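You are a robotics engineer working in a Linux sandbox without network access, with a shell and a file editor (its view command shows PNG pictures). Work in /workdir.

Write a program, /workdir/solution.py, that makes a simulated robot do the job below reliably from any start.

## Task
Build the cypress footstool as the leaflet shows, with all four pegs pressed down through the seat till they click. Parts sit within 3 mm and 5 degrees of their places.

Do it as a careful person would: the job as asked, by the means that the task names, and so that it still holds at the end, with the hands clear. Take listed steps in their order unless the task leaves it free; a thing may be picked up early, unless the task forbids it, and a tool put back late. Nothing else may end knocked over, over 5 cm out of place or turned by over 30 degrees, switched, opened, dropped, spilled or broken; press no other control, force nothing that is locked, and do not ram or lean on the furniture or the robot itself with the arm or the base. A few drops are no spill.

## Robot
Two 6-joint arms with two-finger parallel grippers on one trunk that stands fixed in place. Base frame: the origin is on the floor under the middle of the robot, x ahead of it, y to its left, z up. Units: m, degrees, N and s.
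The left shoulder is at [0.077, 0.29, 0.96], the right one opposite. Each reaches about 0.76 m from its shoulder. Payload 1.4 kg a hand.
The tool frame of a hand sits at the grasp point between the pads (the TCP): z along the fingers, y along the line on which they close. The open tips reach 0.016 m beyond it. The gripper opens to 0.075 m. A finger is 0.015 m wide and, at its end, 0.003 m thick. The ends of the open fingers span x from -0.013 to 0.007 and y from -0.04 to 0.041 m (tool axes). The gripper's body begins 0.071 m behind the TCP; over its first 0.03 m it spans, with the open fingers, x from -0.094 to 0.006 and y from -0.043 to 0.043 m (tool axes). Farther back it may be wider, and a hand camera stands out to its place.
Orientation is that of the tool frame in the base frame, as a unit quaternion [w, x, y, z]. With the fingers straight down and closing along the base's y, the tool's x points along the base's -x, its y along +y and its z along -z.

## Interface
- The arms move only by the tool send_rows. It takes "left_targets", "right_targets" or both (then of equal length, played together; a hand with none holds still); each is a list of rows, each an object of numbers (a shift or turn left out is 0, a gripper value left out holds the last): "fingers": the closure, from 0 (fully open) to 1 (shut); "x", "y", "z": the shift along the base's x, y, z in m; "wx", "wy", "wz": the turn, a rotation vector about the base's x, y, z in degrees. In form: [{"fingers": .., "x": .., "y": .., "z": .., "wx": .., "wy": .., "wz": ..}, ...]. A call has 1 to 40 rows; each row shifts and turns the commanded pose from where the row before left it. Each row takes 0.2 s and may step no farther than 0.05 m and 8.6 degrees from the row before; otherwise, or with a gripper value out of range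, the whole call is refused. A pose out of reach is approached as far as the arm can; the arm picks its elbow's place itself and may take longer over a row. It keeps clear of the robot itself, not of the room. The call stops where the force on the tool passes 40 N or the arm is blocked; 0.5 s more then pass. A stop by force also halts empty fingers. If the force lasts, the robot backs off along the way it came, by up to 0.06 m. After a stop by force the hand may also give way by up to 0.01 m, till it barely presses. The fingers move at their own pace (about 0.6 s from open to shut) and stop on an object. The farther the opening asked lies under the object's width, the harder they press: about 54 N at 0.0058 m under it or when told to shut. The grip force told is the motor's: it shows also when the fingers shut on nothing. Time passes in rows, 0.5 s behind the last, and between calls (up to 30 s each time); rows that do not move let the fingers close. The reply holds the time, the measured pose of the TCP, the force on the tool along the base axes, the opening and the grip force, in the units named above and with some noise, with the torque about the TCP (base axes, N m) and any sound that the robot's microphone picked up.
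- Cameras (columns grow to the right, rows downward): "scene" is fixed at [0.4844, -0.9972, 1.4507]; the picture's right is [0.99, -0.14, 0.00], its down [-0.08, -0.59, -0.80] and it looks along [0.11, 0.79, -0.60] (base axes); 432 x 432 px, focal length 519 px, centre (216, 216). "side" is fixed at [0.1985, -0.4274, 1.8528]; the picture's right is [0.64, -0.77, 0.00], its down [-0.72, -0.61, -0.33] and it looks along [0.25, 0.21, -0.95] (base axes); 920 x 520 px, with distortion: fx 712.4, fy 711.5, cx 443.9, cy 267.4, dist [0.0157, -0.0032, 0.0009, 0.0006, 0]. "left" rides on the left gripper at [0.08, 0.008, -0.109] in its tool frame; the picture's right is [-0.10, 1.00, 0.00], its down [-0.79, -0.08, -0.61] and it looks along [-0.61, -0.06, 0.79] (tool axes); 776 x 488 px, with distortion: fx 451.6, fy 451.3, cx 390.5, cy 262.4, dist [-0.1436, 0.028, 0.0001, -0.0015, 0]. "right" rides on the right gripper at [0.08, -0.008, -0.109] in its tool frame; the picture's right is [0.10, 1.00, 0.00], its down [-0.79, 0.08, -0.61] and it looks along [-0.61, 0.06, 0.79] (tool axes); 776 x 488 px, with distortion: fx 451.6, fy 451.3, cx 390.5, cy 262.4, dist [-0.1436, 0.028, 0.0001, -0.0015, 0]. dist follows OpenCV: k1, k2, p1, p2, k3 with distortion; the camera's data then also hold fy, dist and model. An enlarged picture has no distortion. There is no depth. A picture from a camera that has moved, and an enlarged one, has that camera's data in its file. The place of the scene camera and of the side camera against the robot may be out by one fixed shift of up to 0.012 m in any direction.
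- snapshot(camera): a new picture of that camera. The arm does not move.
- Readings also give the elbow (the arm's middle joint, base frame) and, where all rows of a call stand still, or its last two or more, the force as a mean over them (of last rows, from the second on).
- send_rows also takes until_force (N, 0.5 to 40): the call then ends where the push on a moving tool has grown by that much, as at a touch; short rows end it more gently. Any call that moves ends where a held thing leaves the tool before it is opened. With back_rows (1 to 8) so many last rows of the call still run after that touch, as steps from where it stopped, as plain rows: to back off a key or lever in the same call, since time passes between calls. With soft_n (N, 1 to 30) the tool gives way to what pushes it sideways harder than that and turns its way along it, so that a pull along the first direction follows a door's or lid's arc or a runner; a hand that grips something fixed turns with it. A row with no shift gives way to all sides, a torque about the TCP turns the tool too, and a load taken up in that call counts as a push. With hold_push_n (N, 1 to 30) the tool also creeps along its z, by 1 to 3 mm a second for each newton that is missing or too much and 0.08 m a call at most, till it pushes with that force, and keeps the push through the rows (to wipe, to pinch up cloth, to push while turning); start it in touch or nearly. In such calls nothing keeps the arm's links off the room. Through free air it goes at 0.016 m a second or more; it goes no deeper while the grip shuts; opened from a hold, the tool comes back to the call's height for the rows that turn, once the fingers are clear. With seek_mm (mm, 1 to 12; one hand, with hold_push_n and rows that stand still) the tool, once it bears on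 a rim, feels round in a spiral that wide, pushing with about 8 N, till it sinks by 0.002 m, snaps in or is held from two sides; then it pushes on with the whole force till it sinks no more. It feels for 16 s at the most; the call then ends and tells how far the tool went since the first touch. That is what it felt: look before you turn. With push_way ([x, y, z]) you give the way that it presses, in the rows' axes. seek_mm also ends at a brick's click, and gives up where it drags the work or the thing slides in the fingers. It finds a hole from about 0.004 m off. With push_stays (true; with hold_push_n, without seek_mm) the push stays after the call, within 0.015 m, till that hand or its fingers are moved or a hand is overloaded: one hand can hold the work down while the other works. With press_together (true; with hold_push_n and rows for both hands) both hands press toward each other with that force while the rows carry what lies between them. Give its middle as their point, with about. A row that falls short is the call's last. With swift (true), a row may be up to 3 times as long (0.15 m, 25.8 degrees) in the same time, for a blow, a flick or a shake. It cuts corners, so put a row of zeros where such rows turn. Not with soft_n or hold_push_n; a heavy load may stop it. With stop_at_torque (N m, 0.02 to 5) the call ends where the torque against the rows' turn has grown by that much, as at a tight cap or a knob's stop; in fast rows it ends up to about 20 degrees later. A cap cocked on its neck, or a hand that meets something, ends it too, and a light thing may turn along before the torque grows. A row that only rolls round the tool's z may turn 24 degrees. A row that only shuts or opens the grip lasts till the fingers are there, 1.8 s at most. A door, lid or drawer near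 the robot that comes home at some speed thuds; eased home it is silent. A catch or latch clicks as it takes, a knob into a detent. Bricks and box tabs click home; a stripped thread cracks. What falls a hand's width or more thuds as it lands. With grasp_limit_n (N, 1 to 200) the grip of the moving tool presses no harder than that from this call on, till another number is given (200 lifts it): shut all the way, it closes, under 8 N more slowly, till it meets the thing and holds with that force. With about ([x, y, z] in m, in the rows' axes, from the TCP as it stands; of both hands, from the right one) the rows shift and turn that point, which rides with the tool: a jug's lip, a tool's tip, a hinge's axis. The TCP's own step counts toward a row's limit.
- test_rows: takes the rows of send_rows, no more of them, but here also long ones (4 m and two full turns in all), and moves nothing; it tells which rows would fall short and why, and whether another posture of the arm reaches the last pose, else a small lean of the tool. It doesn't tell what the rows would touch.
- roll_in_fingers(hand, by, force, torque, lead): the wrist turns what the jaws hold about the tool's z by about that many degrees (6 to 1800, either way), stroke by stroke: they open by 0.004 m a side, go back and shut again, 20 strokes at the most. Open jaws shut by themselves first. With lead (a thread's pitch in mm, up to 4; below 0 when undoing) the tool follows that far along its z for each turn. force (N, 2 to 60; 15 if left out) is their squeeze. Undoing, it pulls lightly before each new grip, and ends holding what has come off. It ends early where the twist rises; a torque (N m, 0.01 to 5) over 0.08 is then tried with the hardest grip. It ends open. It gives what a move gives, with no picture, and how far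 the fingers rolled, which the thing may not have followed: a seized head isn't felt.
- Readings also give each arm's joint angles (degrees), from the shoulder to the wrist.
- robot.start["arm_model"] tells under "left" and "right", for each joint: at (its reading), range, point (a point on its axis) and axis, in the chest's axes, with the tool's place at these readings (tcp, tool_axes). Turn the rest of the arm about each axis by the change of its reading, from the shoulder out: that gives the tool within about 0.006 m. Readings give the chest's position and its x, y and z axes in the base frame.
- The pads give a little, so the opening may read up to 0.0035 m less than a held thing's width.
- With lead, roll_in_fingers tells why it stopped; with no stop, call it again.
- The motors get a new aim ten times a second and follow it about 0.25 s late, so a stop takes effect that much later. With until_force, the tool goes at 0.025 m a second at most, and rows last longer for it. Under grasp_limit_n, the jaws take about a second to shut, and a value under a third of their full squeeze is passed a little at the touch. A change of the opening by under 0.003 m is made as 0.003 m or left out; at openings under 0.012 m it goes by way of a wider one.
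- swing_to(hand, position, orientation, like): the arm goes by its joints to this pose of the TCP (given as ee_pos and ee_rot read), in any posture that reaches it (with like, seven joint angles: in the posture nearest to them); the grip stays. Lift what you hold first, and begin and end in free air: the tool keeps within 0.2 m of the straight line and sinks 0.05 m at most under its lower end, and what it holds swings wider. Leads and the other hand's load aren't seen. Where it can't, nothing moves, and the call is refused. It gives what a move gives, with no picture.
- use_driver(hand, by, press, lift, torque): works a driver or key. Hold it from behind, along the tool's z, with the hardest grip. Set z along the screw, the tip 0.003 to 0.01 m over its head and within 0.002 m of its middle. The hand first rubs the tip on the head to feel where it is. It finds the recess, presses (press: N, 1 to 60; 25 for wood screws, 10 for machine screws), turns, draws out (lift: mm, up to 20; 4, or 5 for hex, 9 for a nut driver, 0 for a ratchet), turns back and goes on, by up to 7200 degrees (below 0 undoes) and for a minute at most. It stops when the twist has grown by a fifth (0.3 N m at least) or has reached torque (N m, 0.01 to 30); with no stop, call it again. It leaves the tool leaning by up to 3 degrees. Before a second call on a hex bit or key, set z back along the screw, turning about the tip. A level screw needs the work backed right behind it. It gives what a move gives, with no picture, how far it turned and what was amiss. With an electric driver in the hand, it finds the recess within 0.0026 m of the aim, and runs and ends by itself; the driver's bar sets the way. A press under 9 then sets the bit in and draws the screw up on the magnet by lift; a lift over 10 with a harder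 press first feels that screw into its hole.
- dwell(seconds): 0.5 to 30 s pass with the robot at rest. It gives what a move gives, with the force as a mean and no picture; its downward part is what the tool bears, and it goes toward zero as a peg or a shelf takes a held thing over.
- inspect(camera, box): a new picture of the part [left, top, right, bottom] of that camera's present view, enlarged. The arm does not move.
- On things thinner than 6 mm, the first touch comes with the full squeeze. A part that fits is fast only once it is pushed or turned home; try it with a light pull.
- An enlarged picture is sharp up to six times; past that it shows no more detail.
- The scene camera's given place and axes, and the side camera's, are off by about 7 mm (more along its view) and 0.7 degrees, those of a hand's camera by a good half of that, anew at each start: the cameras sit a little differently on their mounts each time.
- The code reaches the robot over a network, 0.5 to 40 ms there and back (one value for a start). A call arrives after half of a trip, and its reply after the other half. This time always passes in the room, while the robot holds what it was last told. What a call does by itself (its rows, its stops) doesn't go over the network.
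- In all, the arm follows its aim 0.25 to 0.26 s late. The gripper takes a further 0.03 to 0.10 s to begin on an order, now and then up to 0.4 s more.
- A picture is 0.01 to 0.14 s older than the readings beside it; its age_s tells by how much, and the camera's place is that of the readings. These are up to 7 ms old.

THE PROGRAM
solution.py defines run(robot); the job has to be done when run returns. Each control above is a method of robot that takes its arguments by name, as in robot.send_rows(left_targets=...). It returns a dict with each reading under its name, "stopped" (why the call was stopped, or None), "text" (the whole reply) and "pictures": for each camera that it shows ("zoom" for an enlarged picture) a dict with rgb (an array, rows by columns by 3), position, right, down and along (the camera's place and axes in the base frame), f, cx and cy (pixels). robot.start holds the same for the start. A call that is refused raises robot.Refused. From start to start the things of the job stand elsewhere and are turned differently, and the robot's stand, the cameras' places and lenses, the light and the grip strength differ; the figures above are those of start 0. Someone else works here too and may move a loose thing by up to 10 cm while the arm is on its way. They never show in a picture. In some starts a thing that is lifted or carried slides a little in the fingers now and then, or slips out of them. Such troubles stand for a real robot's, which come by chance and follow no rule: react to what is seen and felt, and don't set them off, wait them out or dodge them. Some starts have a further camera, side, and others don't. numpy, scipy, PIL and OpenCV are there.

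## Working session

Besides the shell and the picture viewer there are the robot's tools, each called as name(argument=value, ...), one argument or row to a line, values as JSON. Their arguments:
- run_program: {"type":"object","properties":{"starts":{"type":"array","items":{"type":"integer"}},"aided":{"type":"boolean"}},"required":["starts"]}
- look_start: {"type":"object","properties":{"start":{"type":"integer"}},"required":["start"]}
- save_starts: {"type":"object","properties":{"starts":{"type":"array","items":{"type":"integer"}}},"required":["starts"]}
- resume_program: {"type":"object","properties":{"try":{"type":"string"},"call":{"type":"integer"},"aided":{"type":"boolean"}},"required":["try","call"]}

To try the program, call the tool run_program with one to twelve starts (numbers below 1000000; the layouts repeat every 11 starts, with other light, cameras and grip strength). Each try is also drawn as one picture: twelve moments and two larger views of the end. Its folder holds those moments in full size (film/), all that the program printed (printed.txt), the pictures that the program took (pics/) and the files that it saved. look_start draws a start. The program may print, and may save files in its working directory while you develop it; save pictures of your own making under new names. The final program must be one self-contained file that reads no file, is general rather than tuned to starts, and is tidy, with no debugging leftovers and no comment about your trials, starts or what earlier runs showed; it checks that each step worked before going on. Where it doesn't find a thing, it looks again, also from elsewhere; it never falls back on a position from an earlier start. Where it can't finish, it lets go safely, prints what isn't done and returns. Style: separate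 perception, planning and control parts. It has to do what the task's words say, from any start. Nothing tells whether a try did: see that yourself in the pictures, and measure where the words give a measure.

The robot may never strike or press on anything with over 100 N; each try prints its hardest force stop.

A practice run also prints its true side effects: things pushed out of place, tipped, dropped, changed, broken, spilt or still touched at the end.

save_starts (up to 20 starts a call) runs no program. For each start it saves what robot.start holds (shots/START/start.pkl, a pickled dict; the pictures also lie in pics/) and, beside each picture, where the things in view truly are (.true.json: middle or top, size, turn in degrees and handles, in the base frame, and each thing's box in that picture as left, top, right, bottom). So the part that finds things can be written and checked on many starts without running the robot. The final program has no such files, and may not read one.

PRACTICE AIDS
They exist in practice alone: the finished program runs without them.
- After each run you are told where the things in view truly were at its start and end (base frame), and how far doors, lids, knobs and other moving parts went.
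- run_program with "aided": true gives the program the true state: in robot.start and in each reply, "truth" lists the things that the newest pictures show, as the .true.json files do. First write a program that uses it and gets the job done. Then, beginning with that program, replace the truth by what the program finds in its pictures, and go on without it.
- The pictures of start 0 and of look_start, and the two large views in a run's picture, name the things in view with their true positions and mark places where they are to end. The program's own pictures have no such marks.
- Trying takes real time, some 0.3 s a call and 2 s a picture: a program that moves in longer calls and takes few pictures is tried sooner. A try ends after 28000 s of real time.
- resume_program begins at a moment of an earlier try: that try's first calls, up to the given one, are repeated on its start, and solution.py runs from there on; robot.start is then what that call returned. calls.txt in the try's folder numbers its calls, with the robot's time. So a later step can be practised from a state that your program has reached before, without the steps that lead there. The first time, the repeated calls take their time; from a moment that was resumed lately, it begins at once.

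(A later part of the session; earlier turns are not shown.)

```bash
cd /workdir; cat src/c_arm.py src/e_find.py src/z_main.py
```

```text
# ======================================================================================
# The robot. Joint angles: swing, shoulder, elbow, wrist pitch, wrist yaw, roll; all zero
# with the upper arm upright and forearm and tool pointing ahead.
# ======================================================================================

SIDES = {"left": 1, "right": -1}
SWING_AXIS, SHOULDER_OUT, SHOULDER_HIGH = (0.06, 0.3), 0.02, 0.96
UPPER_ARM, FOREARM, WRIST = 0.264, (0.245, 0.06), 0.074
FLANGE = pose(turn(Y, 90), (0.1663, 0, -0.044))
JOINT_LOW = np.array([-130, -80, -60, -88, -88, -118])
JOINT_HIGH = np.array([130, 110, 85, 88, 88, 118])
JOINT_AXES = (2, 1, 1, 1, 2, 0)
JOINT_STIFFNESS = np.array([400, 360, 400, 23, 25, 38])  # N m per radian
FULL_OPENING, FINGER_REACH = 0.075, 0.016
HAND_CAMERA, CAMERA_LEAN = (0.08, 0, -0.109), 37.6
HAND_BALLS = np.array([(0.09, 0, -0.111, 0.026), (-0.04, 0, -0.061, 0.08), (-0.019, 0, -0.016, 0.058), (-0.044, 0, -0.166, 0.05)])


def turns(axis, radians):
    """Poses that turn about x, y or z (0, 1, 2), for an array of angles."""
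    result = np.zeros(np.shape(radians) + (4, 4))
    a, b = (axis + 1) % 3, (axis + 2) % 3
    result[..., axis, axis] = result[..., 3, 3] = 1
    result[..., a, a] = result[..., b, b] = np.cos(radians)
    result[..., b, a] = np.sin(radians)
    result[..., a, b] = -np.sin(radians)
    return result


def link_poses(hand, joints):
    """The poses of the six links and of the tool."""
    offsets = [(SWING_AXIS[0], SIDES[hand] * SWING_AXIS[1], SHOULDER_HIGH), (SHOULDER_OUT, 0, 0), (0, 0, UPPER_ARM),
               (FOREARM[0], 0, FOREARM[1]), (WRIST, 0, 0), (0, 0, 0)]
    links = [np.eye(4)]
    for k, offset in enumerate(offsets):
        links.append(links[-1] @ shift(*offset) @ turns(JOINT_AXES[k], np.radians(joints[..., k])))
    return links[1:] + [links[-1] @ FLANGE]


def tool_pose(hand, joints):
    return link_poses(hand, joints)[-1]


def solve_joints(hand, tools):
    """The joint angles for tool poses; NaN where they are too far off."""
    wrist = tools[..., :3, :] @ inverse(FLANGE)[:, 3]
    x, y, z = np.moveaxis(wrist - [SWING_AXIS[0], SIDES[hand] * SWING_AXIS[1], SHOULDER_HIGH], -1, 0)
    swing = np.arctan2(y, x)
    cosine, sine = np.cos(swing)[..., None], np.sin(swing)[..., None]
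    outward = cosine * tools[..., 0, :3] + sine * tools[..., 1, :3]
    sideways = cosine * tools[..., 1, :3] - sine * tools[..., 0, :3]
    yaw, pitch = np.arcsin(sideways[..., 2].clip(-1, 1)), np.arctan2(-tools[..., 2, 2], outward[..., 2])
    over = np.sin(pitch)[..., None] * outward + np.cos(pitch)[..., None] * tools[..., 2, :3]
    roll = np.arctan2(over[..., 1], -over[..., 0])
    out, up = np.hypot(x, y) - SHOULDER_OUT - WRIST * np.cos(pitch), z + WRIST * np.sin(pitch)
    forearm = math.hypot(*FOREARM)
    stretch = (out ** 2 + up ** 2 - UPPER_ARM ** 2 - forearm ** 2) / (2 * UPPER_ARM * forearm)
    bend = np.arccos(np.where(np.abs(stretch) <= 1, stretch, np.nan))
    shoulder = np.arctan2(out, up) - np.arctan2(forearm * np.sin(bend), UPPER_ARM + forearm * np.cos(bend))
    elbow = bend - math.atan2(*FOREARM)
    return np.degrees(np.stack([swing, shoulder, elbow, pitch - shoulder - elbow, yaw, roll], -1))


def joint_room(joints):
    """Degrees left to the nearest end of a joint's range."""
    return np.nan_to_num(np.minimum(joints - JOINT_LOW, JOINT_HIGH - joints).min(-1), nan=-90)


def body_gap(hand, tools):
    """How far hands are from the bar under the shoulders, the arms' feet and the other upper arm, which the robot keeps them off."""
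    x, y, z = np.moveaxis(spread_over(tools, HAND_BALLS[:, :3]), -1, 0)
    bar = np.hypot(np.maximum(x - 0.16, 0), np.maximum(z - 0.842, 0))
    foot = np.hypot(np.maximum(np.hypot(x - 0.05, np.abs(y) - SWING_AXIS[1]) - 0.065, 0), np.maximum(z - 0.995, 0))
    other_arm = np.hypot(x - SWING_AXIS[0], y + SIDES[hand] * SWING_AXIS[1]) - 0.12
    return (np.min([bar, foot, other_arm], 0) - HAND_BALLS[:, 3]).min(-1)


def joint_slopes(hand, joints):
    """How the tool shifts and turns per radian of each joint."""
    *links, tool = link_poses(hand, joints)
    axes = np.array([link[:3, k] for link, k in zip(links, JOINT_AXES)])
    return np.hstack([np.cross(axes, [tool[:3, 3] - link[:3, 3] for link in links]), axes]).T


def joint_give(hand, joints, point, force):
    """The degrees by which the joints must be sent further for a point of the tool to push with a force."""
    lever_arm = tool_pose(hand, joints)[:3, :3] @ point
    return np.degrees(joint_slopes(hand, joints).T @ np.r_[force, np.cross(lever_arm, force)] / JOINT_STIFFNESS)


def pointing(facing, lean=0.0, roll=0.0):
    """A tool rotation: fingers down, camera looking along the heading, fingers leaning that way and to its left."""
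    return turn(Z, facing) @ turn(X, roll) @ turn(Y, -lean) @ np.diag([-1.0, 1, -1])


def lump(low_end, high_end):
    """Eight corners from two rectangles (x from, x to, y from, y to, z)."""
    return np.array([[[(end[i], end[j], end[4]) for j in (2, 3)] for i in (0, 1)] for end in (low_end, high_end)], float)


def box_lump(low, high):
    return lump(*[(low[0], high[0], low[1], high[1], z) for z in (low[2], high[2])])


def lump_points(lumps, spacing):
    """Points spread over the skin of some lumps."""
    points = []
    for corners in lumps:
        shares = [np.linspace(0, 1, int(np.linalg.norm(np.diff(corners, axis=k), axis=-1).max() / spacing) + 2) for k in range(3)]
        a, b, c = (grid.ravel() for grid in np.meshgrid(*shares))
        skin = (a % 1 == 0) | (b % 1 == 0) | (c % 1 == 0)
        points.append(np.einsum("in,jn,kn,ijkd->nd", [1 - a, a], [1 - b, b], [1 - c, c], corners)[skin])
    points = np.vstack(points)
    _, kept = np.unique(np.rint(points / spacing), axis=0, return_index=True)
    return np.vstack([points[kept], np.reshape(lumps, (-1, 3))])


def finger_lumps(opening):
    cuts = [(-0.008, 0.007, 0.003, FINGER_REACH), (-0.029, 0.008, 0.0065, -0.012), (-0.058, 0.008, 0.02, -0.045)]
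    ends = [(back, front, opening / 2 - 0.0005, opening / 2 + thick, z) for back, front, thick, z in cuts]
    return [lump(a, b) * [1, side, 1] for a, b in zip(ends, ends[1:]) for side in (-1, 1)]


def palm_lumps(opening):
    """The fingers' roots and slides, and the gripper's body."""
    inner, outer = opening / 2, opening / 2 + 0.023
    root = lump((-0.058, 0.008, inner, outer, -0.045), (-0.096, 0.008, inner, outer, -0.055))
    wide = max(outer, 0.043)
    return [root, root * [1, -1, 1], box_lump((-0.096, -wide, -0.09), (0.008, wide, -0.062))]


MOTOR_LUMPS = [box_lump((-0.074, -0.03, -0.2), (-0.014, 0.03, -0.09))]
CAMERA_LUMPS = [box_lump((-0.014, -0.012, -0.13), (0.08, 0.012, -0.118)), box_lump((0.078, -0.02, -0.14), (0.108, 0.02, -0.107))]
ARM_LUMPS = {1: box_lump((-0.04, -0.05, 0), (0.04, 0.05, 0.3)), 2: box_lump((-0.03, -0.04, 0.01), (0.28, 0.04, 0.1)),
             3: box_lump((-0.03, -0.04, -0.035), (0.105, 0.04, 0.095))}


class Fingers(Shape):
    """The dark outline that a hand's camera sees of its own open fingers."""

    # Each edge: start, end (y counted from the finger's inner face), samples, and the way out of the finger.
    EDGES = [((8.1, 22.0, -51.3), (7.5, 6.4, -12.3), 12, (0, 10, 0)), ((7.5, 6.4, -12.3), (7.1, 2.1, 13.9), 9, (0, 10, 0)),
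             ((4.1, -0.7, 15.3), (-6.9, -0.6, 14.7), 5, (0, 0, 10)), ((-6.8, -1.2, 12.1), (-38.9, 0.6, -24.9), 14, (-10, 0, 8))]

    def __init__(self, opening):
        super().__init__(np.zeros((1, 2, 3)))
        rows = []
        for start, end, count, out in self.EDGES:
            way = np.subtract(end, start)
            rows += [np.array([start + share * way + Y * opening * 500, way, out]) / 1000 * [1, side, 1]
                     for share in np.linspace(0.1, 0.9, count) for side in (-1, 1)]
        self.rows = np.array(rows)

    def outline(self, eye):
        return self.rows[:, 0], unit(self.rows[:, 1]), self.rows[:, 2]


class Arm:
    """One arm's readings, with a running estimate (a Kalman filter) of how far they lie from the truth.

    The errors are a lasting and a passing offset of each joint, in radians, and a shift of the whole arm.
    """

    SPREADS = np.r_[np.radians([2.5] * 6 + [0.5] * 6), 0.008, 0.008, 0.003]
    PASSING = slice(6, 12)
    MEMORY = 80.0  # degrees of joint travel over which the passing offsets are renewed

    def __init__(self, hand, reply):
        self.hand = hand
        self.errors, self.covariance = np.zeros(15), np.diag(self.SPREADS ** 2)
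        self.tool = Frame(np.eye(4))
        self.joints = None
        self.load = self.in_hand = self.grip = self.origin = None  # what it holds, how, and where that was taken from
        self.failures = []  # joint readings at which a move has failed
        self.read(reply)

    def read(self, reply):
        rotation = Rotation.from_quat(np.roll(reply[self.hand + "_ee_rot"], -1)).as_matrix()
        self.reading = pose(rotation, reply[self.hand + "_ee_pos"])
        self.opening, self.force = reply[self.hand + "_width"], np.array(reply[self.hand + "_contact_force"])
        joints = solve_joints(self.hand, self.reading)
        if np.isnan(joints).any():
            angles, side = np.delete(reply[self.hand + "_joint angles"], 2), SIDES[self.hand]
            joints = (angles - [0, 0, 90, 0, 90, 0]) * [-side, 1, 1, 1, side, -side]
        if self.joints is not None:
            self.forget(np.abs(joints - self.joints).sum())
        self.joints = joints
        self._place()

    def forget(self, travel):
        kept = np.ones(15)
        kept[self.PASSING] = math.exp(-travel / self.MEMORY)
        self.errors = self.errors * kept
        self.covariance = self.covariance * np.outer(kept, kept) + np.diag(self.SPREADS ** 2 * (1 - kept ** 2))

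    @property
    def offsets(self):
        return np.degrees(self.errors[:6] + self.errors[self.PASSING])

    def links(self, joints=None):
        """The true poses of the links and the tool at these joint readings."""
        joints = self.joints if joints is None else joints
        return [shift(*self.errors[12:]) @ link for link in link_poses(self.hand, joints + self.offsets)]

    def solve(self, tools):
        """The joint readings at which the tool truly has these poses."""
        moved = np.array(tools)
        moved[..., :3, 3] -= self.errors[12:]
        return solve_joints(self.hand, moved) - self.offsets

    def room(self, joints):
        """Degrees left to the end of a joint's range, or millimetres to the robot's body if these are fewer."""
        rows = np.reshape(joints, (-1, 6))
        room = joint_room(rows)
        near = room > -10
        room[near] = np.minimum(room[near], 1000 * body_gap(self.hand, tool_pose(self.hand, rows[near])))
        return room.reshape(np.shape(joints)[:-1])

    def failures_near(self, joints):
        return sum((np.abs(joints - failure).max(-1) < 6 for failure in self.failures), np.zeros(np.shape(joints)[:-1]))

    def _slopes(self, joints=None):
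        slopes = joint_slopes(self.hand, (self.joints if joints is None else joints) + self.offsets)
        return np.hstack([slopes, slopes, np.eye(6)[:, :3]])

    def tool_doubt(self):
        """The covariance of the tool's shift and turn along the base axes."""
        slopes = self._slopes()
        return slopes @ self.covariance @ slopes.T + np.diag([2e-4] * 3 + [1e-3] * 3) ** 2

    def height_doubt(self, joints):
        """The spread of the tool's true height at other joint readings."""
        slopes = self._slopes(joints)[2]
        return math.sqrt(slopes[:6] @ self.covariance[:6, :6] @ slopes[:6] + (slopes ** 2 * self.SPREADS ** 2)[self.PASSING].sum())

    def learn(self, seen, doubt):
        """Takes in a pose of the tool, with its covariance, that a fit found from this estimate."""
        before = self.tool_doubt()
        gain = self.covariance @ self._slopes().T @ np.linalg.inv(before)
        for _ in range(3):
            step, spin = difference(self.links()[-1], seen)
            self.errors = self.errors + gain @ np.r_[step, np.radians(spin)]
        self.covariance = self.covariance - gain @ (before - doubt) @ gain.T
        self._place()

    def _place(self):
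        self.tool.pose = self.links()[-1]
        if self.load is not None:
            self.load.pose = self.tool.pose @ self.in_hand


# ======================================================================================
# Perception, second part: searching whole pictures.
# ======================================================================================

SEARCH_LOW, SEARCH_HIGH = np.array([0.2, -0.66]), np.array([0.86, 0.66])


class LevelMap:
    """A view laid onto a level plane; rows run along x and columns along y."""

    def __init__(self, view, height, cell=0.002):
        self.cell = cell
        x, y = np.meshgrid(*[np.arange(low, high, cell) for low, high in zip(SEARCH_LOW, SEARCH_HIGH)], indexing="ij")
        self.pixels, depths = view.project(np.stack([x, y, np.full_like(x, height)], -1))
        self.shown = view.shows(self.pixels.reshape(-1, 2)).reshape(x.shape) & (depths > 0.02)
        self.blur = max(0.3, 0.4 * cell * view.f / np.median(depths[self.shown])) if self.shown.any() else 1.0

    def read(self, image):
        return sample(cv2.GaussianBlur(image, (0, 0), self.blur), self.pixels)

    def places(self, cells):
        return SEARCH_LOW + np.asarray(cells) * self.cell


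def top_face_guesses(view, shape, rest, count):
    """Likely poses of a part that rests on the table in a given way, from the outline of its bright upper face."""
    points, faces, across = carry(rest, shape.points), shape.normals @ rest[:3, :3].T, shape.across @ rest[:3, :3].T
    height = points[:, 2].max()
    edge, face = np.nonzero((faces[..., 2] > 0.99) & (points[:, 2:] > height - 0.001))
    points, inward = points[edge, :2], unit(across[edge, face, :2])
    level = LevelMap(view, TABLE + height, 0.003)
    brightness = np.log(level.read(view.grey) + 25)
    slope = cv2.Sobel(brightness, cv2.CV_32F, 0, 1) / 8 + 1j * cv2.Sobel(brightness, cv2.CV_32F, 1, 0) / 8
    slope *= level.shown / np.maximum(np.abs(slope), 0.07)
    slope = cv2.GaussianBlur(slope.real.copy(), (0, 0), 1.0) + 1j * cv2.GaussianBlur(slope.imag.copy(), (0, 0), 1.0)
    size = [fft.next_fast_len(count + int(shape.radius / level.cell)) for count in slope.shape]
    spectrum = fft.fft2(slope.astype(np.complex64), size)
    best, best_yaw = np.full(slope.shape, -1.0), np.zeros(slope.shape)
    for yaw in range(0, 180 if abs(rest[2, 2]) > 0.9 else 360, 3):
        matrix = turn(Z, yaw)[:2, :2]
        stencil = np.zeros(size, np.complex64)
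        np.add.at(stencil, tuple(np.rint(points @ matrix.T / level.cell).astype(int).T), inward @ matrix.T @ [1, 1j] / len(points))
        score = fft.ifft2(spectrum * fft.fft2(stencil).conj()).real[:slope.shape[0], :slope.shape[1]]
        best_yaw[score > best] = yaw
        best = np.maximum(best, score)
    peaks = np.argwhere((best == cv2.dilate(best, np.ones((9, 9)))) & (best > 0.12))
    peaks = sorted(peaks, key=lambda cell: -best[tuple(cell)])[:count]
    return [upright(*level.places(cell), TABLE, best_yaw[tuple(cell)]) @ rest for cell in peaks]


def peg_guesses(view, floor):
    """Poses of pegs, lying or on end, that would explain the red patches of about their size."""
    level = LevelMap(view, floor + PEG_THICK / 2, 0.0012)
    red = level.read(view.red)
    around = cv2.medianBlur(cv2.resize(red, None, fx=0.25, fy=0.25).clip(0, 255).astype(np.uint8), 21)
    excess = (red - cv2.resize(around, red.shape[::-1])) * level.shown
    count, labels, stats, _ = cv2.connectedComponentsWithStats((excess > 32).astype(np.uint8))
    guesses = []
    for label in range(1, count):
        left, top, wide, high, area = stats[label]
        if not 0.00015 < area * level.cell ** 2 < 0.003:
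            continue
        window = np.s_[top:top + high, left:left + wide]
        patch = excess[window] * (labels[window] == label)
        strength = np.percentile(patch[patch > 0], 80)
        places = level.places(np.argwhere(patch > 0.55 * strength) + [top, left])
        spreads, axes = np.linalg.eigh(np.cov(places.T))
        thick, long = np.sqrt(12 * spreads.clip(0))
        if strength > 48 and 0.006 < thick < 0.028 and 0.018 < long < 0.1:
            lying = lying_peg(*places.mean(0), heading(axes[:, 1]), floor)
            ray = view.pose[:3, 3] - lying[:3, 3]
            guesses += [lying] * int(long < 0.058) + [shift(*lying[:3, 3] + ray / ray[2] * (PEG_LONG - PEG_THICK) / 2)]
    return guesses


@dataclass
class Table:
    """The part of the table top that is known to be there."""

    low: np.ndarray
    high: np.ndarray

    def brink(self, x, height):
        """About how likely a thing that falls from this height is to scatter over the near edge."""
        return np.exp(-np.maximum(x - self.low[0], 0) / (0.017 + 0.3 * height))

    def holds(self, points, margin):
        return ((points[..., :2] > self.low + margin) & (points[..., :2] < self.high - margin)).all((-1, -2))


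def rows_to_edge(tints, start, way, band):
    """How many rows of some maps lie between a start and the first at which a band of columns is unseen or has a long step in colour."""
    changes = np.hstack([np.linalg.norm(tint[6:, band] - tint[:-6, band], axis=2) for tint in tints])
    seen = np.isfinite(changes).sum(1)
    is_edge = np.pad(((changes > 0.14).sum(1) > 0.55 * seen) | (seen < 60), 3, constant_values=True)
    return is_edge[min(start, len(is_edge) - 1)::way].argmax()


def find_table(views, bodies):
    """The table reaches as far as things stand on it, and on toward the robot and some way to the sides while no edge shows."""
    tints = []
    for view in views:
        for body in bodies:
            view.cover(body.corners, 0.006)
        level = LevelMap(view, TABLE)
        colours = np.log(level.read(view.rgb.astype(np.float32)) + 15)
        tints.append(np.where(level.shown[..., None], np.dstack([colours.mean(2), 2 * (colours[..., 0] - colours[..., 2])]), np.nan))
    corners = np.rint((np.vstack([body.corners for body in bodies])[:, :2] - SEARCH_LOW) / level.cell).astype(int).clip(0)
    (near, right), (far, left) = corners.min(0), corners.max(0)
    near -= max(rows_to_edge(tints, near + 1, -1, np.s_[right:left]) - 1, 0)
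    tints = [tint.swapaxes(0, 1) for tint in tints]
    right, left = (start + way * np.clip(rows_to_edge(tints, start, way, np.s_[near + 5:near + 125]) - 15, 0, 60)
                   for start, way in ((right, -1), (left, 1)))
    return Table(level.places((near, right)), level.places((far, left)))


def find_leaflet(views, table):
    """A body that fills the room of the white card at the back of the table; None if no card shows."""
    votes = []
    for view in views:
        level = LevelMap(view, TABLE, 0.005)
        red, _, blue = cv2.split(level.read(view.rgb.astype(np.float32)))
        places = level.places(np.moveaxis(np.indices(red.shape), 0, -1))
        bare = level.shown & table.holds(places[:, :, None], 0)
        if bare.sum() > 1000:
            white = (blue > 1.9 * np.median(blue[bare])) & (blue / (red + 1) > 1.35 * np.median(blue[bare] / (red[bare] + 1)))
            white = cv2.morphologyEx((white & level.shown).astype(np.uint8), cv2.MORPH_CLOSE, np.ones((11, 11)))
            votes.append(np.where(level.shown, 2.0 * white - 1, 0))
    card = (sum(votes) > 0) & (places[..., 0] > table.high[0] - 0.12) & (places[..., 1] < table.high[1])
    count, labels, stats, _ = cv2.connectedComponentsWithStats(cv2.morphologyEx(card.astype(np.uint8), cv2.MORPH_OPEN, np.ones((3, 9))))
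    if count < 2 or stats[1:, cv2.CC_STAT_AREA].max() < 300:
        return None
    points = places[labels == 1 + stats[1:, cv2.CC_STAT_AREA].argmax()]
    yaw = max(range(-30, 31, 2), key=lambda yaw: ((along := points @ turn(Z, yaw)[:2, 0]) < along.min() + 0.02).sum())
    local = points @ turn(Z, yaw)[:2, :2]
    front = local[:, 0].min() - 0.004
    sides = local[local[:, 0] < front + 0.04, 1]
    boxes = [[(front + 0.035 * k, sides.min() - 0.01, 0), (front + 0.25, sides.max() + 0.01, 0.06 * (k + 1))] for k in range(4)]
    return Body(Leaflet(boxes), upright(0, 0, TABLE, yaw))
def run(robot):
    job = Job(robot)
    try:
        job.run()
    except Stuck as reason:
        print(f"Giving up: {reason}.")
    job.leave()
    job.report()
```

```bash
cd /workdir; cat src/j_job.py; cat dev/build.py dev/debug.py
```

```text
# ======================================================================================
# The job.
# ======================================================================================

MOST_STEPS, MOST_TROUBLES = 70, 16
TABLE_POINTS = np.array([(x, y, TABLE) for x in (0.35, 0.5, 0.65) for y in (-0.4, -0.2, 0, 0.2, 0.4)])


class Stuck(Exception):
    """The job cannot be finished."""


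class Job:
    def __init__(self, robot):
        self.robot = robot
        self.arms = [Arm(hand, robot.start) for hand in SIDES]
        self.eyes = Eyes(robot, self.arms)
        self.hands = Hands(robot, self.arms, self.eyes)
        self.planner = self.progress = None
        self.working = None  # the arm that is making a move
        self.unsettled = True  # whether the table must be surveyed before the next step
        self.last_places = []  # where things were last known to be that have gone missing
        self.troubles = self.dead_ends = self.searches = 0

    def run(self):
        for _ in range(MOST_STEPS):
            try:
                if not self.step():
                    return
                self.dead_ends = 0
            except (Mishap, NoPlan) as trouble:
                self.note(trouble)

    def note(self, trouble):
        print(f"Looking again: {trouble}.")
        self.unsettled = True
        self.troubles += 1
        if isinstance(trouble, Dropped) or isinstance(trouble, Astray) and trouble.body in self.lying_pegs():
            self.forget(trouble.body)
        if isinstance(trouble, NoPlan):
            self.dead_ends += 1
            for peg in self.lying_pegs() if self.dead_ends == 2 else []:
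                self.forget(peg)
            if self.progress and self.progress.stool is None and len(self.progress.built) < 3:
                self.progress = None
        elif self.working is not None and not isinstance(trouble, Dropped):
            self.working.failures.append(self.working.joints)
        if self.troubles > MOST_TROUBLES or self.dead_ends > 2:
            raise Stuck(str(trouble))

    def lying_pegs(self):
        return [peg for peg in self.eyes.all(PEG) if peg.floor is not None and all(peg is not arm.load for arm in self.arms)]

    def forget(self, body):
        self.last_places.append(body.middle)
        self.eyes.bodies.remove(body)

    def step(self):
        """Makes the next move; False if none is left."""
        surveyed, self.working = self.unsettled, None
        if self.unsettled:
            self.recover()
        self.review()
        progress = self.progress
        if len(progress.pressed) == len(HOLE_PLACES):
            return False
        number, peg = next(iter(progress.filling(self.eyes.all(PEG)).items()), (None, None))
        if peg and not progress.is_barred(number, peg):
            self.press(number, peg)
            return True
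        progress.balked = None
        move = self.planner.jiggle(self.layout(), progress.stool) if peg else self.next_move()
        self.hands.make_way(move.arm, move.tools())
        if not surveyed:
            self.glance(self.hands.other(move.arm))
        self.working = move.arm
        {Move: self.transfer, Drag: self.hands.drag, Shove: self.hands.shove}[type(move)](move)
        return True

    def transfer(self, move):
        progress, arm, body = self.progress, move.arm, move.body
        self.hands.take(arm, body, move.grip)
        built = [progress.stool] if progress.stool else list(progress.built)
        if move.place is None or not built:
            self.hands.put_down(arm, move.goal)
        else:
            in_stool = inverse(progress.site) @ move.goal
            progress.attempts[body] = progress.attempts.get(body, 0) + 1
            self.hands.fit_in(arm, lambda: progress.frame(body.shape) @ in_stool, built)

    def layout(self):
        return {body: body.pose for body in self.eyes.solids()}

    def review(self):
        """Works out how far the stool has come, choosing its place first if it has none."""
        eyes = self.eyes
        if self.progress is None or self.progress.is_void(eyes.bodies):
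            parts = eyes.all(LEG), *eyes.all(RAIL), *eyes.all(SEAT), eyes.all(PEG)
            self.progress = Progress(*self.planner.choose_site(self.layout(), parts))
        progress = self.progress
        if STOOL not in eyes.kit:
            progress.review(eyes.bodies)
            if len(progress.built) < 4:
                return
            for body in progress.built:
                eyes.retire(body)
            eyes.kit[STOOL] = 1
            eyes.add(Body(STOOL, levelled(STOOL, body.pose @ inverse(SEAT_PLACE))), SURVEYED)
        progress.stool, = eyes.all(STOOL)
        progress.site = progress.frame(PEG)

    def next_move(self):
        progress = self.progress
        steps = progress.steps(self.eyes.bodies)
        if not steps:
            raise NoPlan("a peg is missing")
        for peg in self.eyes.all(PEG):
            if on_end(peg.pose):
                peg.pose = self.planner.handiest_turn(self.layout(), peg)
        try:
            return next(self.planner.plan(self.layout(), progress.site, steps))
        except NoPlan:
            if len(progress.pressed) < 2:
                raise
            turned = inverse(progress.stool.pose) @ progress.site
            return self.planner.uncover(self.layout(), progress.stool, Step(steps[0].body, [turned @ place for place in steps[0].places]))

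    def press(self, number, peg):
        progress = self.progress
        move = self.planner.plan_press(self.layout(), peg, progress.holes()[number])
        self.hands.make_way(move.arm, [pose(move.rotation, peg.middle)])
        self.working = move.arm
        if not self.hands.press(move, lambda: progress.holes()[number], progress.stool):
            progress.balked = number
            raise Mishap("a peg did not click")
        progress.pressed.add(number)
        self.eyes.retire(peg)

    def trusted(self):
        """The boards that the one on top of them vouches for."""
        built = list(self.progress.built) if self.progress else []
        return built[:2] if len(built) > 2 and built[2] in self.eyes.bodies else []

    def glance(self, idle_arm):
        """Checks that nothing has been moved since the last step."""
        views = [self.eyes.view(camera) for camera in (self.eyes.fixed[0], self.eyes.on_hand[idle_arm])]
        for body in self.eyes.misplaced(views, self.trusted()):
            raise Astray(body, "is not where it was")

    def recover(self):
        """Clears the hands away, finds where everything is, and puts back what a hand still holds."""
        for arm in self.arms:
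            self.hands.withdraw(arm)
        self.survey()
        for arm in self.arms:
            if arm.load is not None:
                self.hands.put_down(arm, self.planner.way_back(self.layout(), arm))
        if set(self.eyes.missing()) - {BLOCK}:
            self.search()
        for shape in set(self.eyes.missing()) - {BLOCK, PEG}:
            raise NoPlan(f"the {NAMES[shape]} is not to be seen")
        self.planner = Planner(self.arms, self.eyes.table)
        self.unsettled = False

    def survey(self):
        eyes = self.eyes
        for arm in self.arms:
            if arm.load is None:
                self.rest(arm)
        views = [eyes.view(camera) for camera in eyes.fixed]
        for camera in eyes.on_hand.values():
            picture = eyes.picture(camera)
            if eyes.table is None:
                camera.calibrate([picture, self.robot.start["pictures"][camera.name]])
            views.append(eyes.view(camera, picture))
        known = list(eyes.bodies)
        for body in known:
            eyes.unsure(body, SURVEYED)
        eyes.take_stock(views, self.trusted() + [arm.load for arm in self.arms])
        self.last_places += [body.middle for body in known if body not in eyes.bodies]

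    def search(self):
        """Takes a hand's camera over the table, and down beside the stool, till nothing is missing."""
        eyes = self.eyes
        self.searches += 1
        targets = [(np.r_[place[:2], TABLE], False) for place in self.last_places[::-1][:2]]
        if self.searches <= 3:
            targets += [(point, False) for point in TABLE_POINTS if point[0] != 0.5]
            targets += [(stool.pose[:3, 3], True) for stool in eyes.all(STOOL)]
        for target, low in targets:
            for arm in sorted(self.arms, key=lambda arm: -SIDES[arm.hand] * target[1]):
                self.hands.park(self.hands.other(arm), target, [target], [target])
                joints = choose_viewpoint(arm, target, self.hands.obstacles(arm), low)
                if joints is not None:
                    self.hands.travel(arm, joints)
                    eyes.take_stock([eyes.view(eyes.on_hand[arm])], eyes.bodies[:])
                    if not set(eyes.missing()) - {BLOCK}:
                        return
                    if not low:
                        break

    def leave(self):
        """Lets go of whatever is held, and takes the hands away."""
        for arm in self.arms:
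            for action in (self.hands.set_free, self.hands.withdraw, self.rest):
                try:
                    action(arm)
                except Mishap as trouble:
                    print(f"While clearing away: {trouble}.")

    def rest(self, arm):
        self.hands.park(arm, np.array([0.47, SIDES[arm.hand] * 0.2, TABLE]), TABLE_POINTS + 0.02 * Z)

    def report(self):
        progress = self.progress
        boards = 0 if progress is None else 4 if progress.stool else len(progress.built)
        pegs = len(progress.pressed) if progress else 0
        undone = ["the first leg", "the second leg", "the rail", "the seat"][boards:] + [f"{4 - pegs} of the 4 pegs"] * (pegs < 4)
        print("Not done: " + ", ".join(undone) + "." if undone else "The stool is built, and all four pegs have clicked home.")
"""python dev/build.py [debug-file ...]: concatenates src into solution.py"""
import glob,sys
text=''.join(open(f).read().rstrip()+'\n\n\n' for f in sorted(glob.glob('/workdir/src/[a-z]*.py')))
for f in sys.argv[1:]: text+=(open(f).read().rstrip() if f.endswith('.py') else f)+'\n\n\n'
open('/workdir/solution.py','w').write(text.rstrip()+'\n'); print(len(text.splitlines()),'lines')
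# ---- development harness: logs, checkpoints; never part of the final program
import pickle, io, os, time, traceback
SHARED = dict(LEG=LEG, RAIL=RAIL, SEAT=SEAT, BLOCK=BLOCK, PEG=PEG, STOOL=STOOL)
PLACES = LEG_PLACES + HOLE_PLACES + [RAIL_PLACE, SEAT_PLACE]
class Dbg: call = 0; job = None; log = None; truth = None; clock = 0; shot = {}
def say(*a):
    if Dbg.log: print(*a, file=Dbg.log, flush=True)
    else: print(*a)
def f_(v, k=1, d=1): return '[' + ' '.join('%.*f' % (d, x * k) for x in v) + ']'
def fp(T): return '%s y%.1f t%.1f' % (f_(T[:3, 3], 1000), yaw_of(T), angle_between(T[:3, 2], Z))
def plain(o, memo):
    """Object graph -> plain data, so that it loads under changed code."""
    if isinstance(o, Spy): return ('robot',)
    for k, v in SHARED.items():
        if o is v: return ('shape', k)
    for k, v in enumerate(PLACES):
        if o is v: return ('place', k)
    if isinstance(o, Planner): return ('planner',)
    if isinstance(o, (list, set, tuple)): return (type(o).__name__, [plain(x, memo) for x in o])
    if isinstance(o, dict): return ('dict', [(plain(k, memo), plain(v, memo)) for k, v in o.items()])
    if globals().get(type(o).__name__) is type(o) and hasattr(o, '__dict__'):
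        if id(o) in memo: return ('ref', id(o))
        memo[id(o)] = o
        return ('obj', id(o), type(o).__name__, [(k, plain(v, memo)) for k, v in vars(o).items()])
    return ('val', o)
def unplain(p, robot, memo):
    k = p[0]
    if k == 'robot': return robot
    if k == 'shape': return SHARED[p[1]]
    if k == 'place': return PLACES[p[1]]
    if k == 'planner': return None
    if k in ('list', 'set', 'tuple'): return {'list': list, 'set': set, 'tuple': tuple}[k](unplain(x, robot, memo) for x in p[1])
    if k == 'dict': return {unplain(a, robot, memo): unplain(b, robot, memo) for a, b in p[1]}
    if k == 'ref': return memo[p[1]]
    if k == 'obj':
        o = memo[p[1]] = object.__new__(globals()[p[2]])
        for name, v in p[3]: setattr(o, name, unplain(v, robot, memo))
        return o
    return p[1]
def save_state(name, extra=None):
    os.makedirs('ck', exist_ok=True)
    pickle.dump(plain((Dbg.job, extra), {}), open('ck/%s.pkl' % name, 'wb'))
def load_state(path, robot):
    job, extra = unplain(pickle.load(open(path, 'rb')), robot, {})
    for a in job.arms:
        if not hasattr(a, 'failures'): a.failures = a.barred
    if not hasattr(job, 'working'): job.working = None
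    if not hasattr(job.eyes, 'weeded'): job.eyes.weeded = []
    if job.progress and not hasattr(job.progress, 'attempts'): job.progress.attempts = {}
    if job.progress and not hasattr(job.progress, 'balked'): job.progress.balked = globals().get('BALKED')
    if job.eyes.leaflet: job.eyes.leaflet.shape.__class__ = Leaflet
    if job.eyes.table is not None: job.planner = Planner(job.arms, job.eyes.table)
    return job, extra
class Spy:
    def __init__(s, robot): s._r = robot; s.start = robot.start; s.Refused = robot.Refused
    def __getattr__(s, name):
        def call(**kw):
            r = getattr(s._r, name)(**kw); Dbg.call += 1; Dbg.clock = r.get('clock', Dbg.clock)
            if 'truth' in r and r['pictures']: Dbg.truth = r['truth']
            for p in r['pictures'].values(): p['call'] = Dbg.call
            if name in ('snapshot', 'inspect'): return r
            hand = next((h for h in SIDES if h + '_targets' in kw), None); line = '%d %.0fs %s' % (Dbg.call, Dbg.clock, name)
            if hand:
                rows = kw[hand + '_targets']; tot = np.array([[w.get(k, 0) for k in ('x', 'y', 'z', 'wx', 'wy', 'wz')] for w in rows]).sum(0)
                arm = next(a for a in Dbg.job.arms if a.hand == hand); now = np.array(r[hand + '_ee_pos'])
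                line = '%d %.0fs %s n%d cmd%s %.1fd got%s F%s w%.1f g%.0f %s' % (Dbg.call, Dbg.clock, hand[0], len(rows), f_(tot[:3], 1000), norm(tot[3:]), f_(now - arm.reading[:3, 3], 1000),
                        f_(r[hand + '_contact_force'], 1, 0), r[hand + '_width'] * 1000, r[hand + '_finger_force'], {k: v for k, v in kw.items() if 'targets' not in k} or '')
            known = ('clock', 'left_', 'right_', 'chest ', 'truth', 'left joints', 'right joints')
            more = [l for l in r['text'].splitlines() if not l.startswith(known + ('stopped',))]
            say('  ', line, 'STOP ' + str(r['stopped']).replace('the force on the tool changed by as much as was asked; the commanded pose now lies on the row\'s line, as far along as the tool got', 'touch')[8:] if r['stopped'] else '', ' | '.join(more)[:300], [k for k in r if not k.startswith(known) and k not in ('stopped', 'text', 'pictures')] or '')
            return r
        return call
def truth_error(body):
    best = None
    for t in Dbg.truth or []:
        if NAMES[body.shape] in t['name']:
            d = body.middle - t['centre']
            if best is None or norm(d) < norm(best[0]): best = d, t
    return best
_view, _track = Eyes.view, Eyes.track
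def view(self, camera, picture=None):
    picture = picture or self.picture(camera); v = _view(self, camera, picture); v.call = picture.get('call'); return v
def track(self, views, focus=(), *more, **kw):
    if Dbg.log: save_state('look%d' % Dbg.call, ([(v.camera, v.call) for v in views], list(focus), more, kw))
    before = {b: b.pose for b in self.bodies}; tools = [a.tool.pose for a in self.arms]; sig = {a: np.sqrt(np.diag(a.tool_doubt())[:3]) for a in self.arms}; t0 = time.process_time()
    out = _track(self, views, focus, *more, **kw)
    text = []
    for b, sup in out.items():
        share, n = sup.share, sup.counts.sum()
        if b not in focus and share > 0.7: continue
        d, a = difference(before[b], b.pose)
        text.append('%s%s %.2f/%d' % (NAMES[b.shape][0].upper() if b in focus else NAMES[b.shape][0], '*' * any(x.load is b for x in self.arms), share, n) + ('!' if b in focus and share >= SEEN and not sup.is_firm else '') + (' d%s %.1f' % (f_(d, 1000), norm(a)) if b in focus and len(focus) < 4 and norm(d) > 3e-4 else ''))
    say(' look', Dbg.call, ''.join(v.camera.name[0] if v.camera.arm else v.camera.name[1] for v in views), '%.1fs' % (time.process_time() - t0), ' '.join(text), 'tool',
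        *['%s%s %.1f s%s' % (a.hand[0], f_(difference(t, a.tool.pose)[0], 1000), distance(t, a.tool.pose)[1], f_(sig[a], 1000, 0)) for a, t in zip(self.arms, tools) if distance(t, a.tool.pose)[0] > 5e-4])
    return out
Eyes.view, Eyes.track = view, track
def traced(cls, name, describe=lambda *a, **k: ''):
    inner = getattr(cls, name)
    def outer(self, *a, **k):
        say(name, *[x.hand if isinstance(x, Arm) else NAMES[x.shape] + ' ' + fp(x.pose) if isinstance(x, Body) else '' for x in a], describe(self, *a, **k))
        return inner(self, *a, **k)
    setattr(cls, name, outer)
for _n in ('park', 'take', 'let_go', 'put_down', 'fit_in', 'press', 'drag', 'shove', 'withdraw'):
    if hasattr(Hands, _n): traced(Hands, _n)
for _n in ('survey', 'search'): traced(Job, _n)
_step, _review, _note = Job.step, Job.review, Job.note
def step(self):
    save_state('move%d' % Dbg.call); s = self.progress
    say('== step at call', Dbg.call, '%.0fs' % Dbg.clock, time.strftime('%H:%M:%S'))
    if Dbg.call >= globals().get('LAST_CALL', 1e9) or (s and len(s.built) >= globals().get('LAST_BUILT', 9)): raise SystemExit
    return _step(self)
def review(self):
    try: _review(self)
    finally:
        s = self.progress
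        if s:
            back = inverse(s.site); near = [(b, p) for b in self.eyes.bodies + [b for b in s.built if b not in self.eyes.bodies and not s.pressed] for sh, p in [(LEG, LEG_PLACES[0]), (LEG, LEG_PLACES[1]), (RAIL, RAIL_PLACE), (SEAT, SEAT_PLACE)] if b.shape is sh and norm(b.pose[:3, 3] - (s.site @ p)[:3, 3]) < 0.02]
            say('= site', fp(s.site), 'built', len(s.built), *[NAMES[b.shape] + fp(inverse(p) @ back @ facing_like(b.pose, s.site)) for b, p in near], {k: round(float(peg_depth(p, s.holes()[k])) * 1000, 1) for k, p in s.filling(self.eyes.all(PEG)).items()} or '', s.pressed or '', [NAMES[m] for m in self.eyes.missing()] or '')
def note(self, trouble):
    say('!! TROUBLE at', Dbg.call, trouble, '<', *[f.name for f in traceback.extract_tb(trouble.__traceback__)[2:] if f.name not in ('outer', 'step')])
    if self.troubles >= globals().get('LAST_TROUBLE', 99): raise SystemExit
    _note(self, trouble)
Job.step, Job.review, Job.note = step, review, note
_init = Job.__init__
def init(self, robot): Dbg.job = self; _init(self, robot)
Job.__init__ = init
_run = run
def run(robot):
    Dbg.log = open('log.txt', 'w'); spy = Spy(robot); Dbg.call = 0
    try:
        if 'RESUME' in globals():
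            Dbg.call = int(RESUME.rstrip('.pkl').split('move')[-1]); job, _ = load_state(RESUME, spy); Dbg.job = job
            globals().get('resumed', lambda job: None)(job); Job.__new__ = lambda cls, robot: job; Job.__init__ = lambda *a: None; _run(spy)
        else: _run(spy)
    except SystemExit: pass
    except Exception:
        say(traceback.format_exc()); print(traceback.format_exc()[-400:])
    print('calls', Dbg.call, 'clock', Dbg.clock)
```

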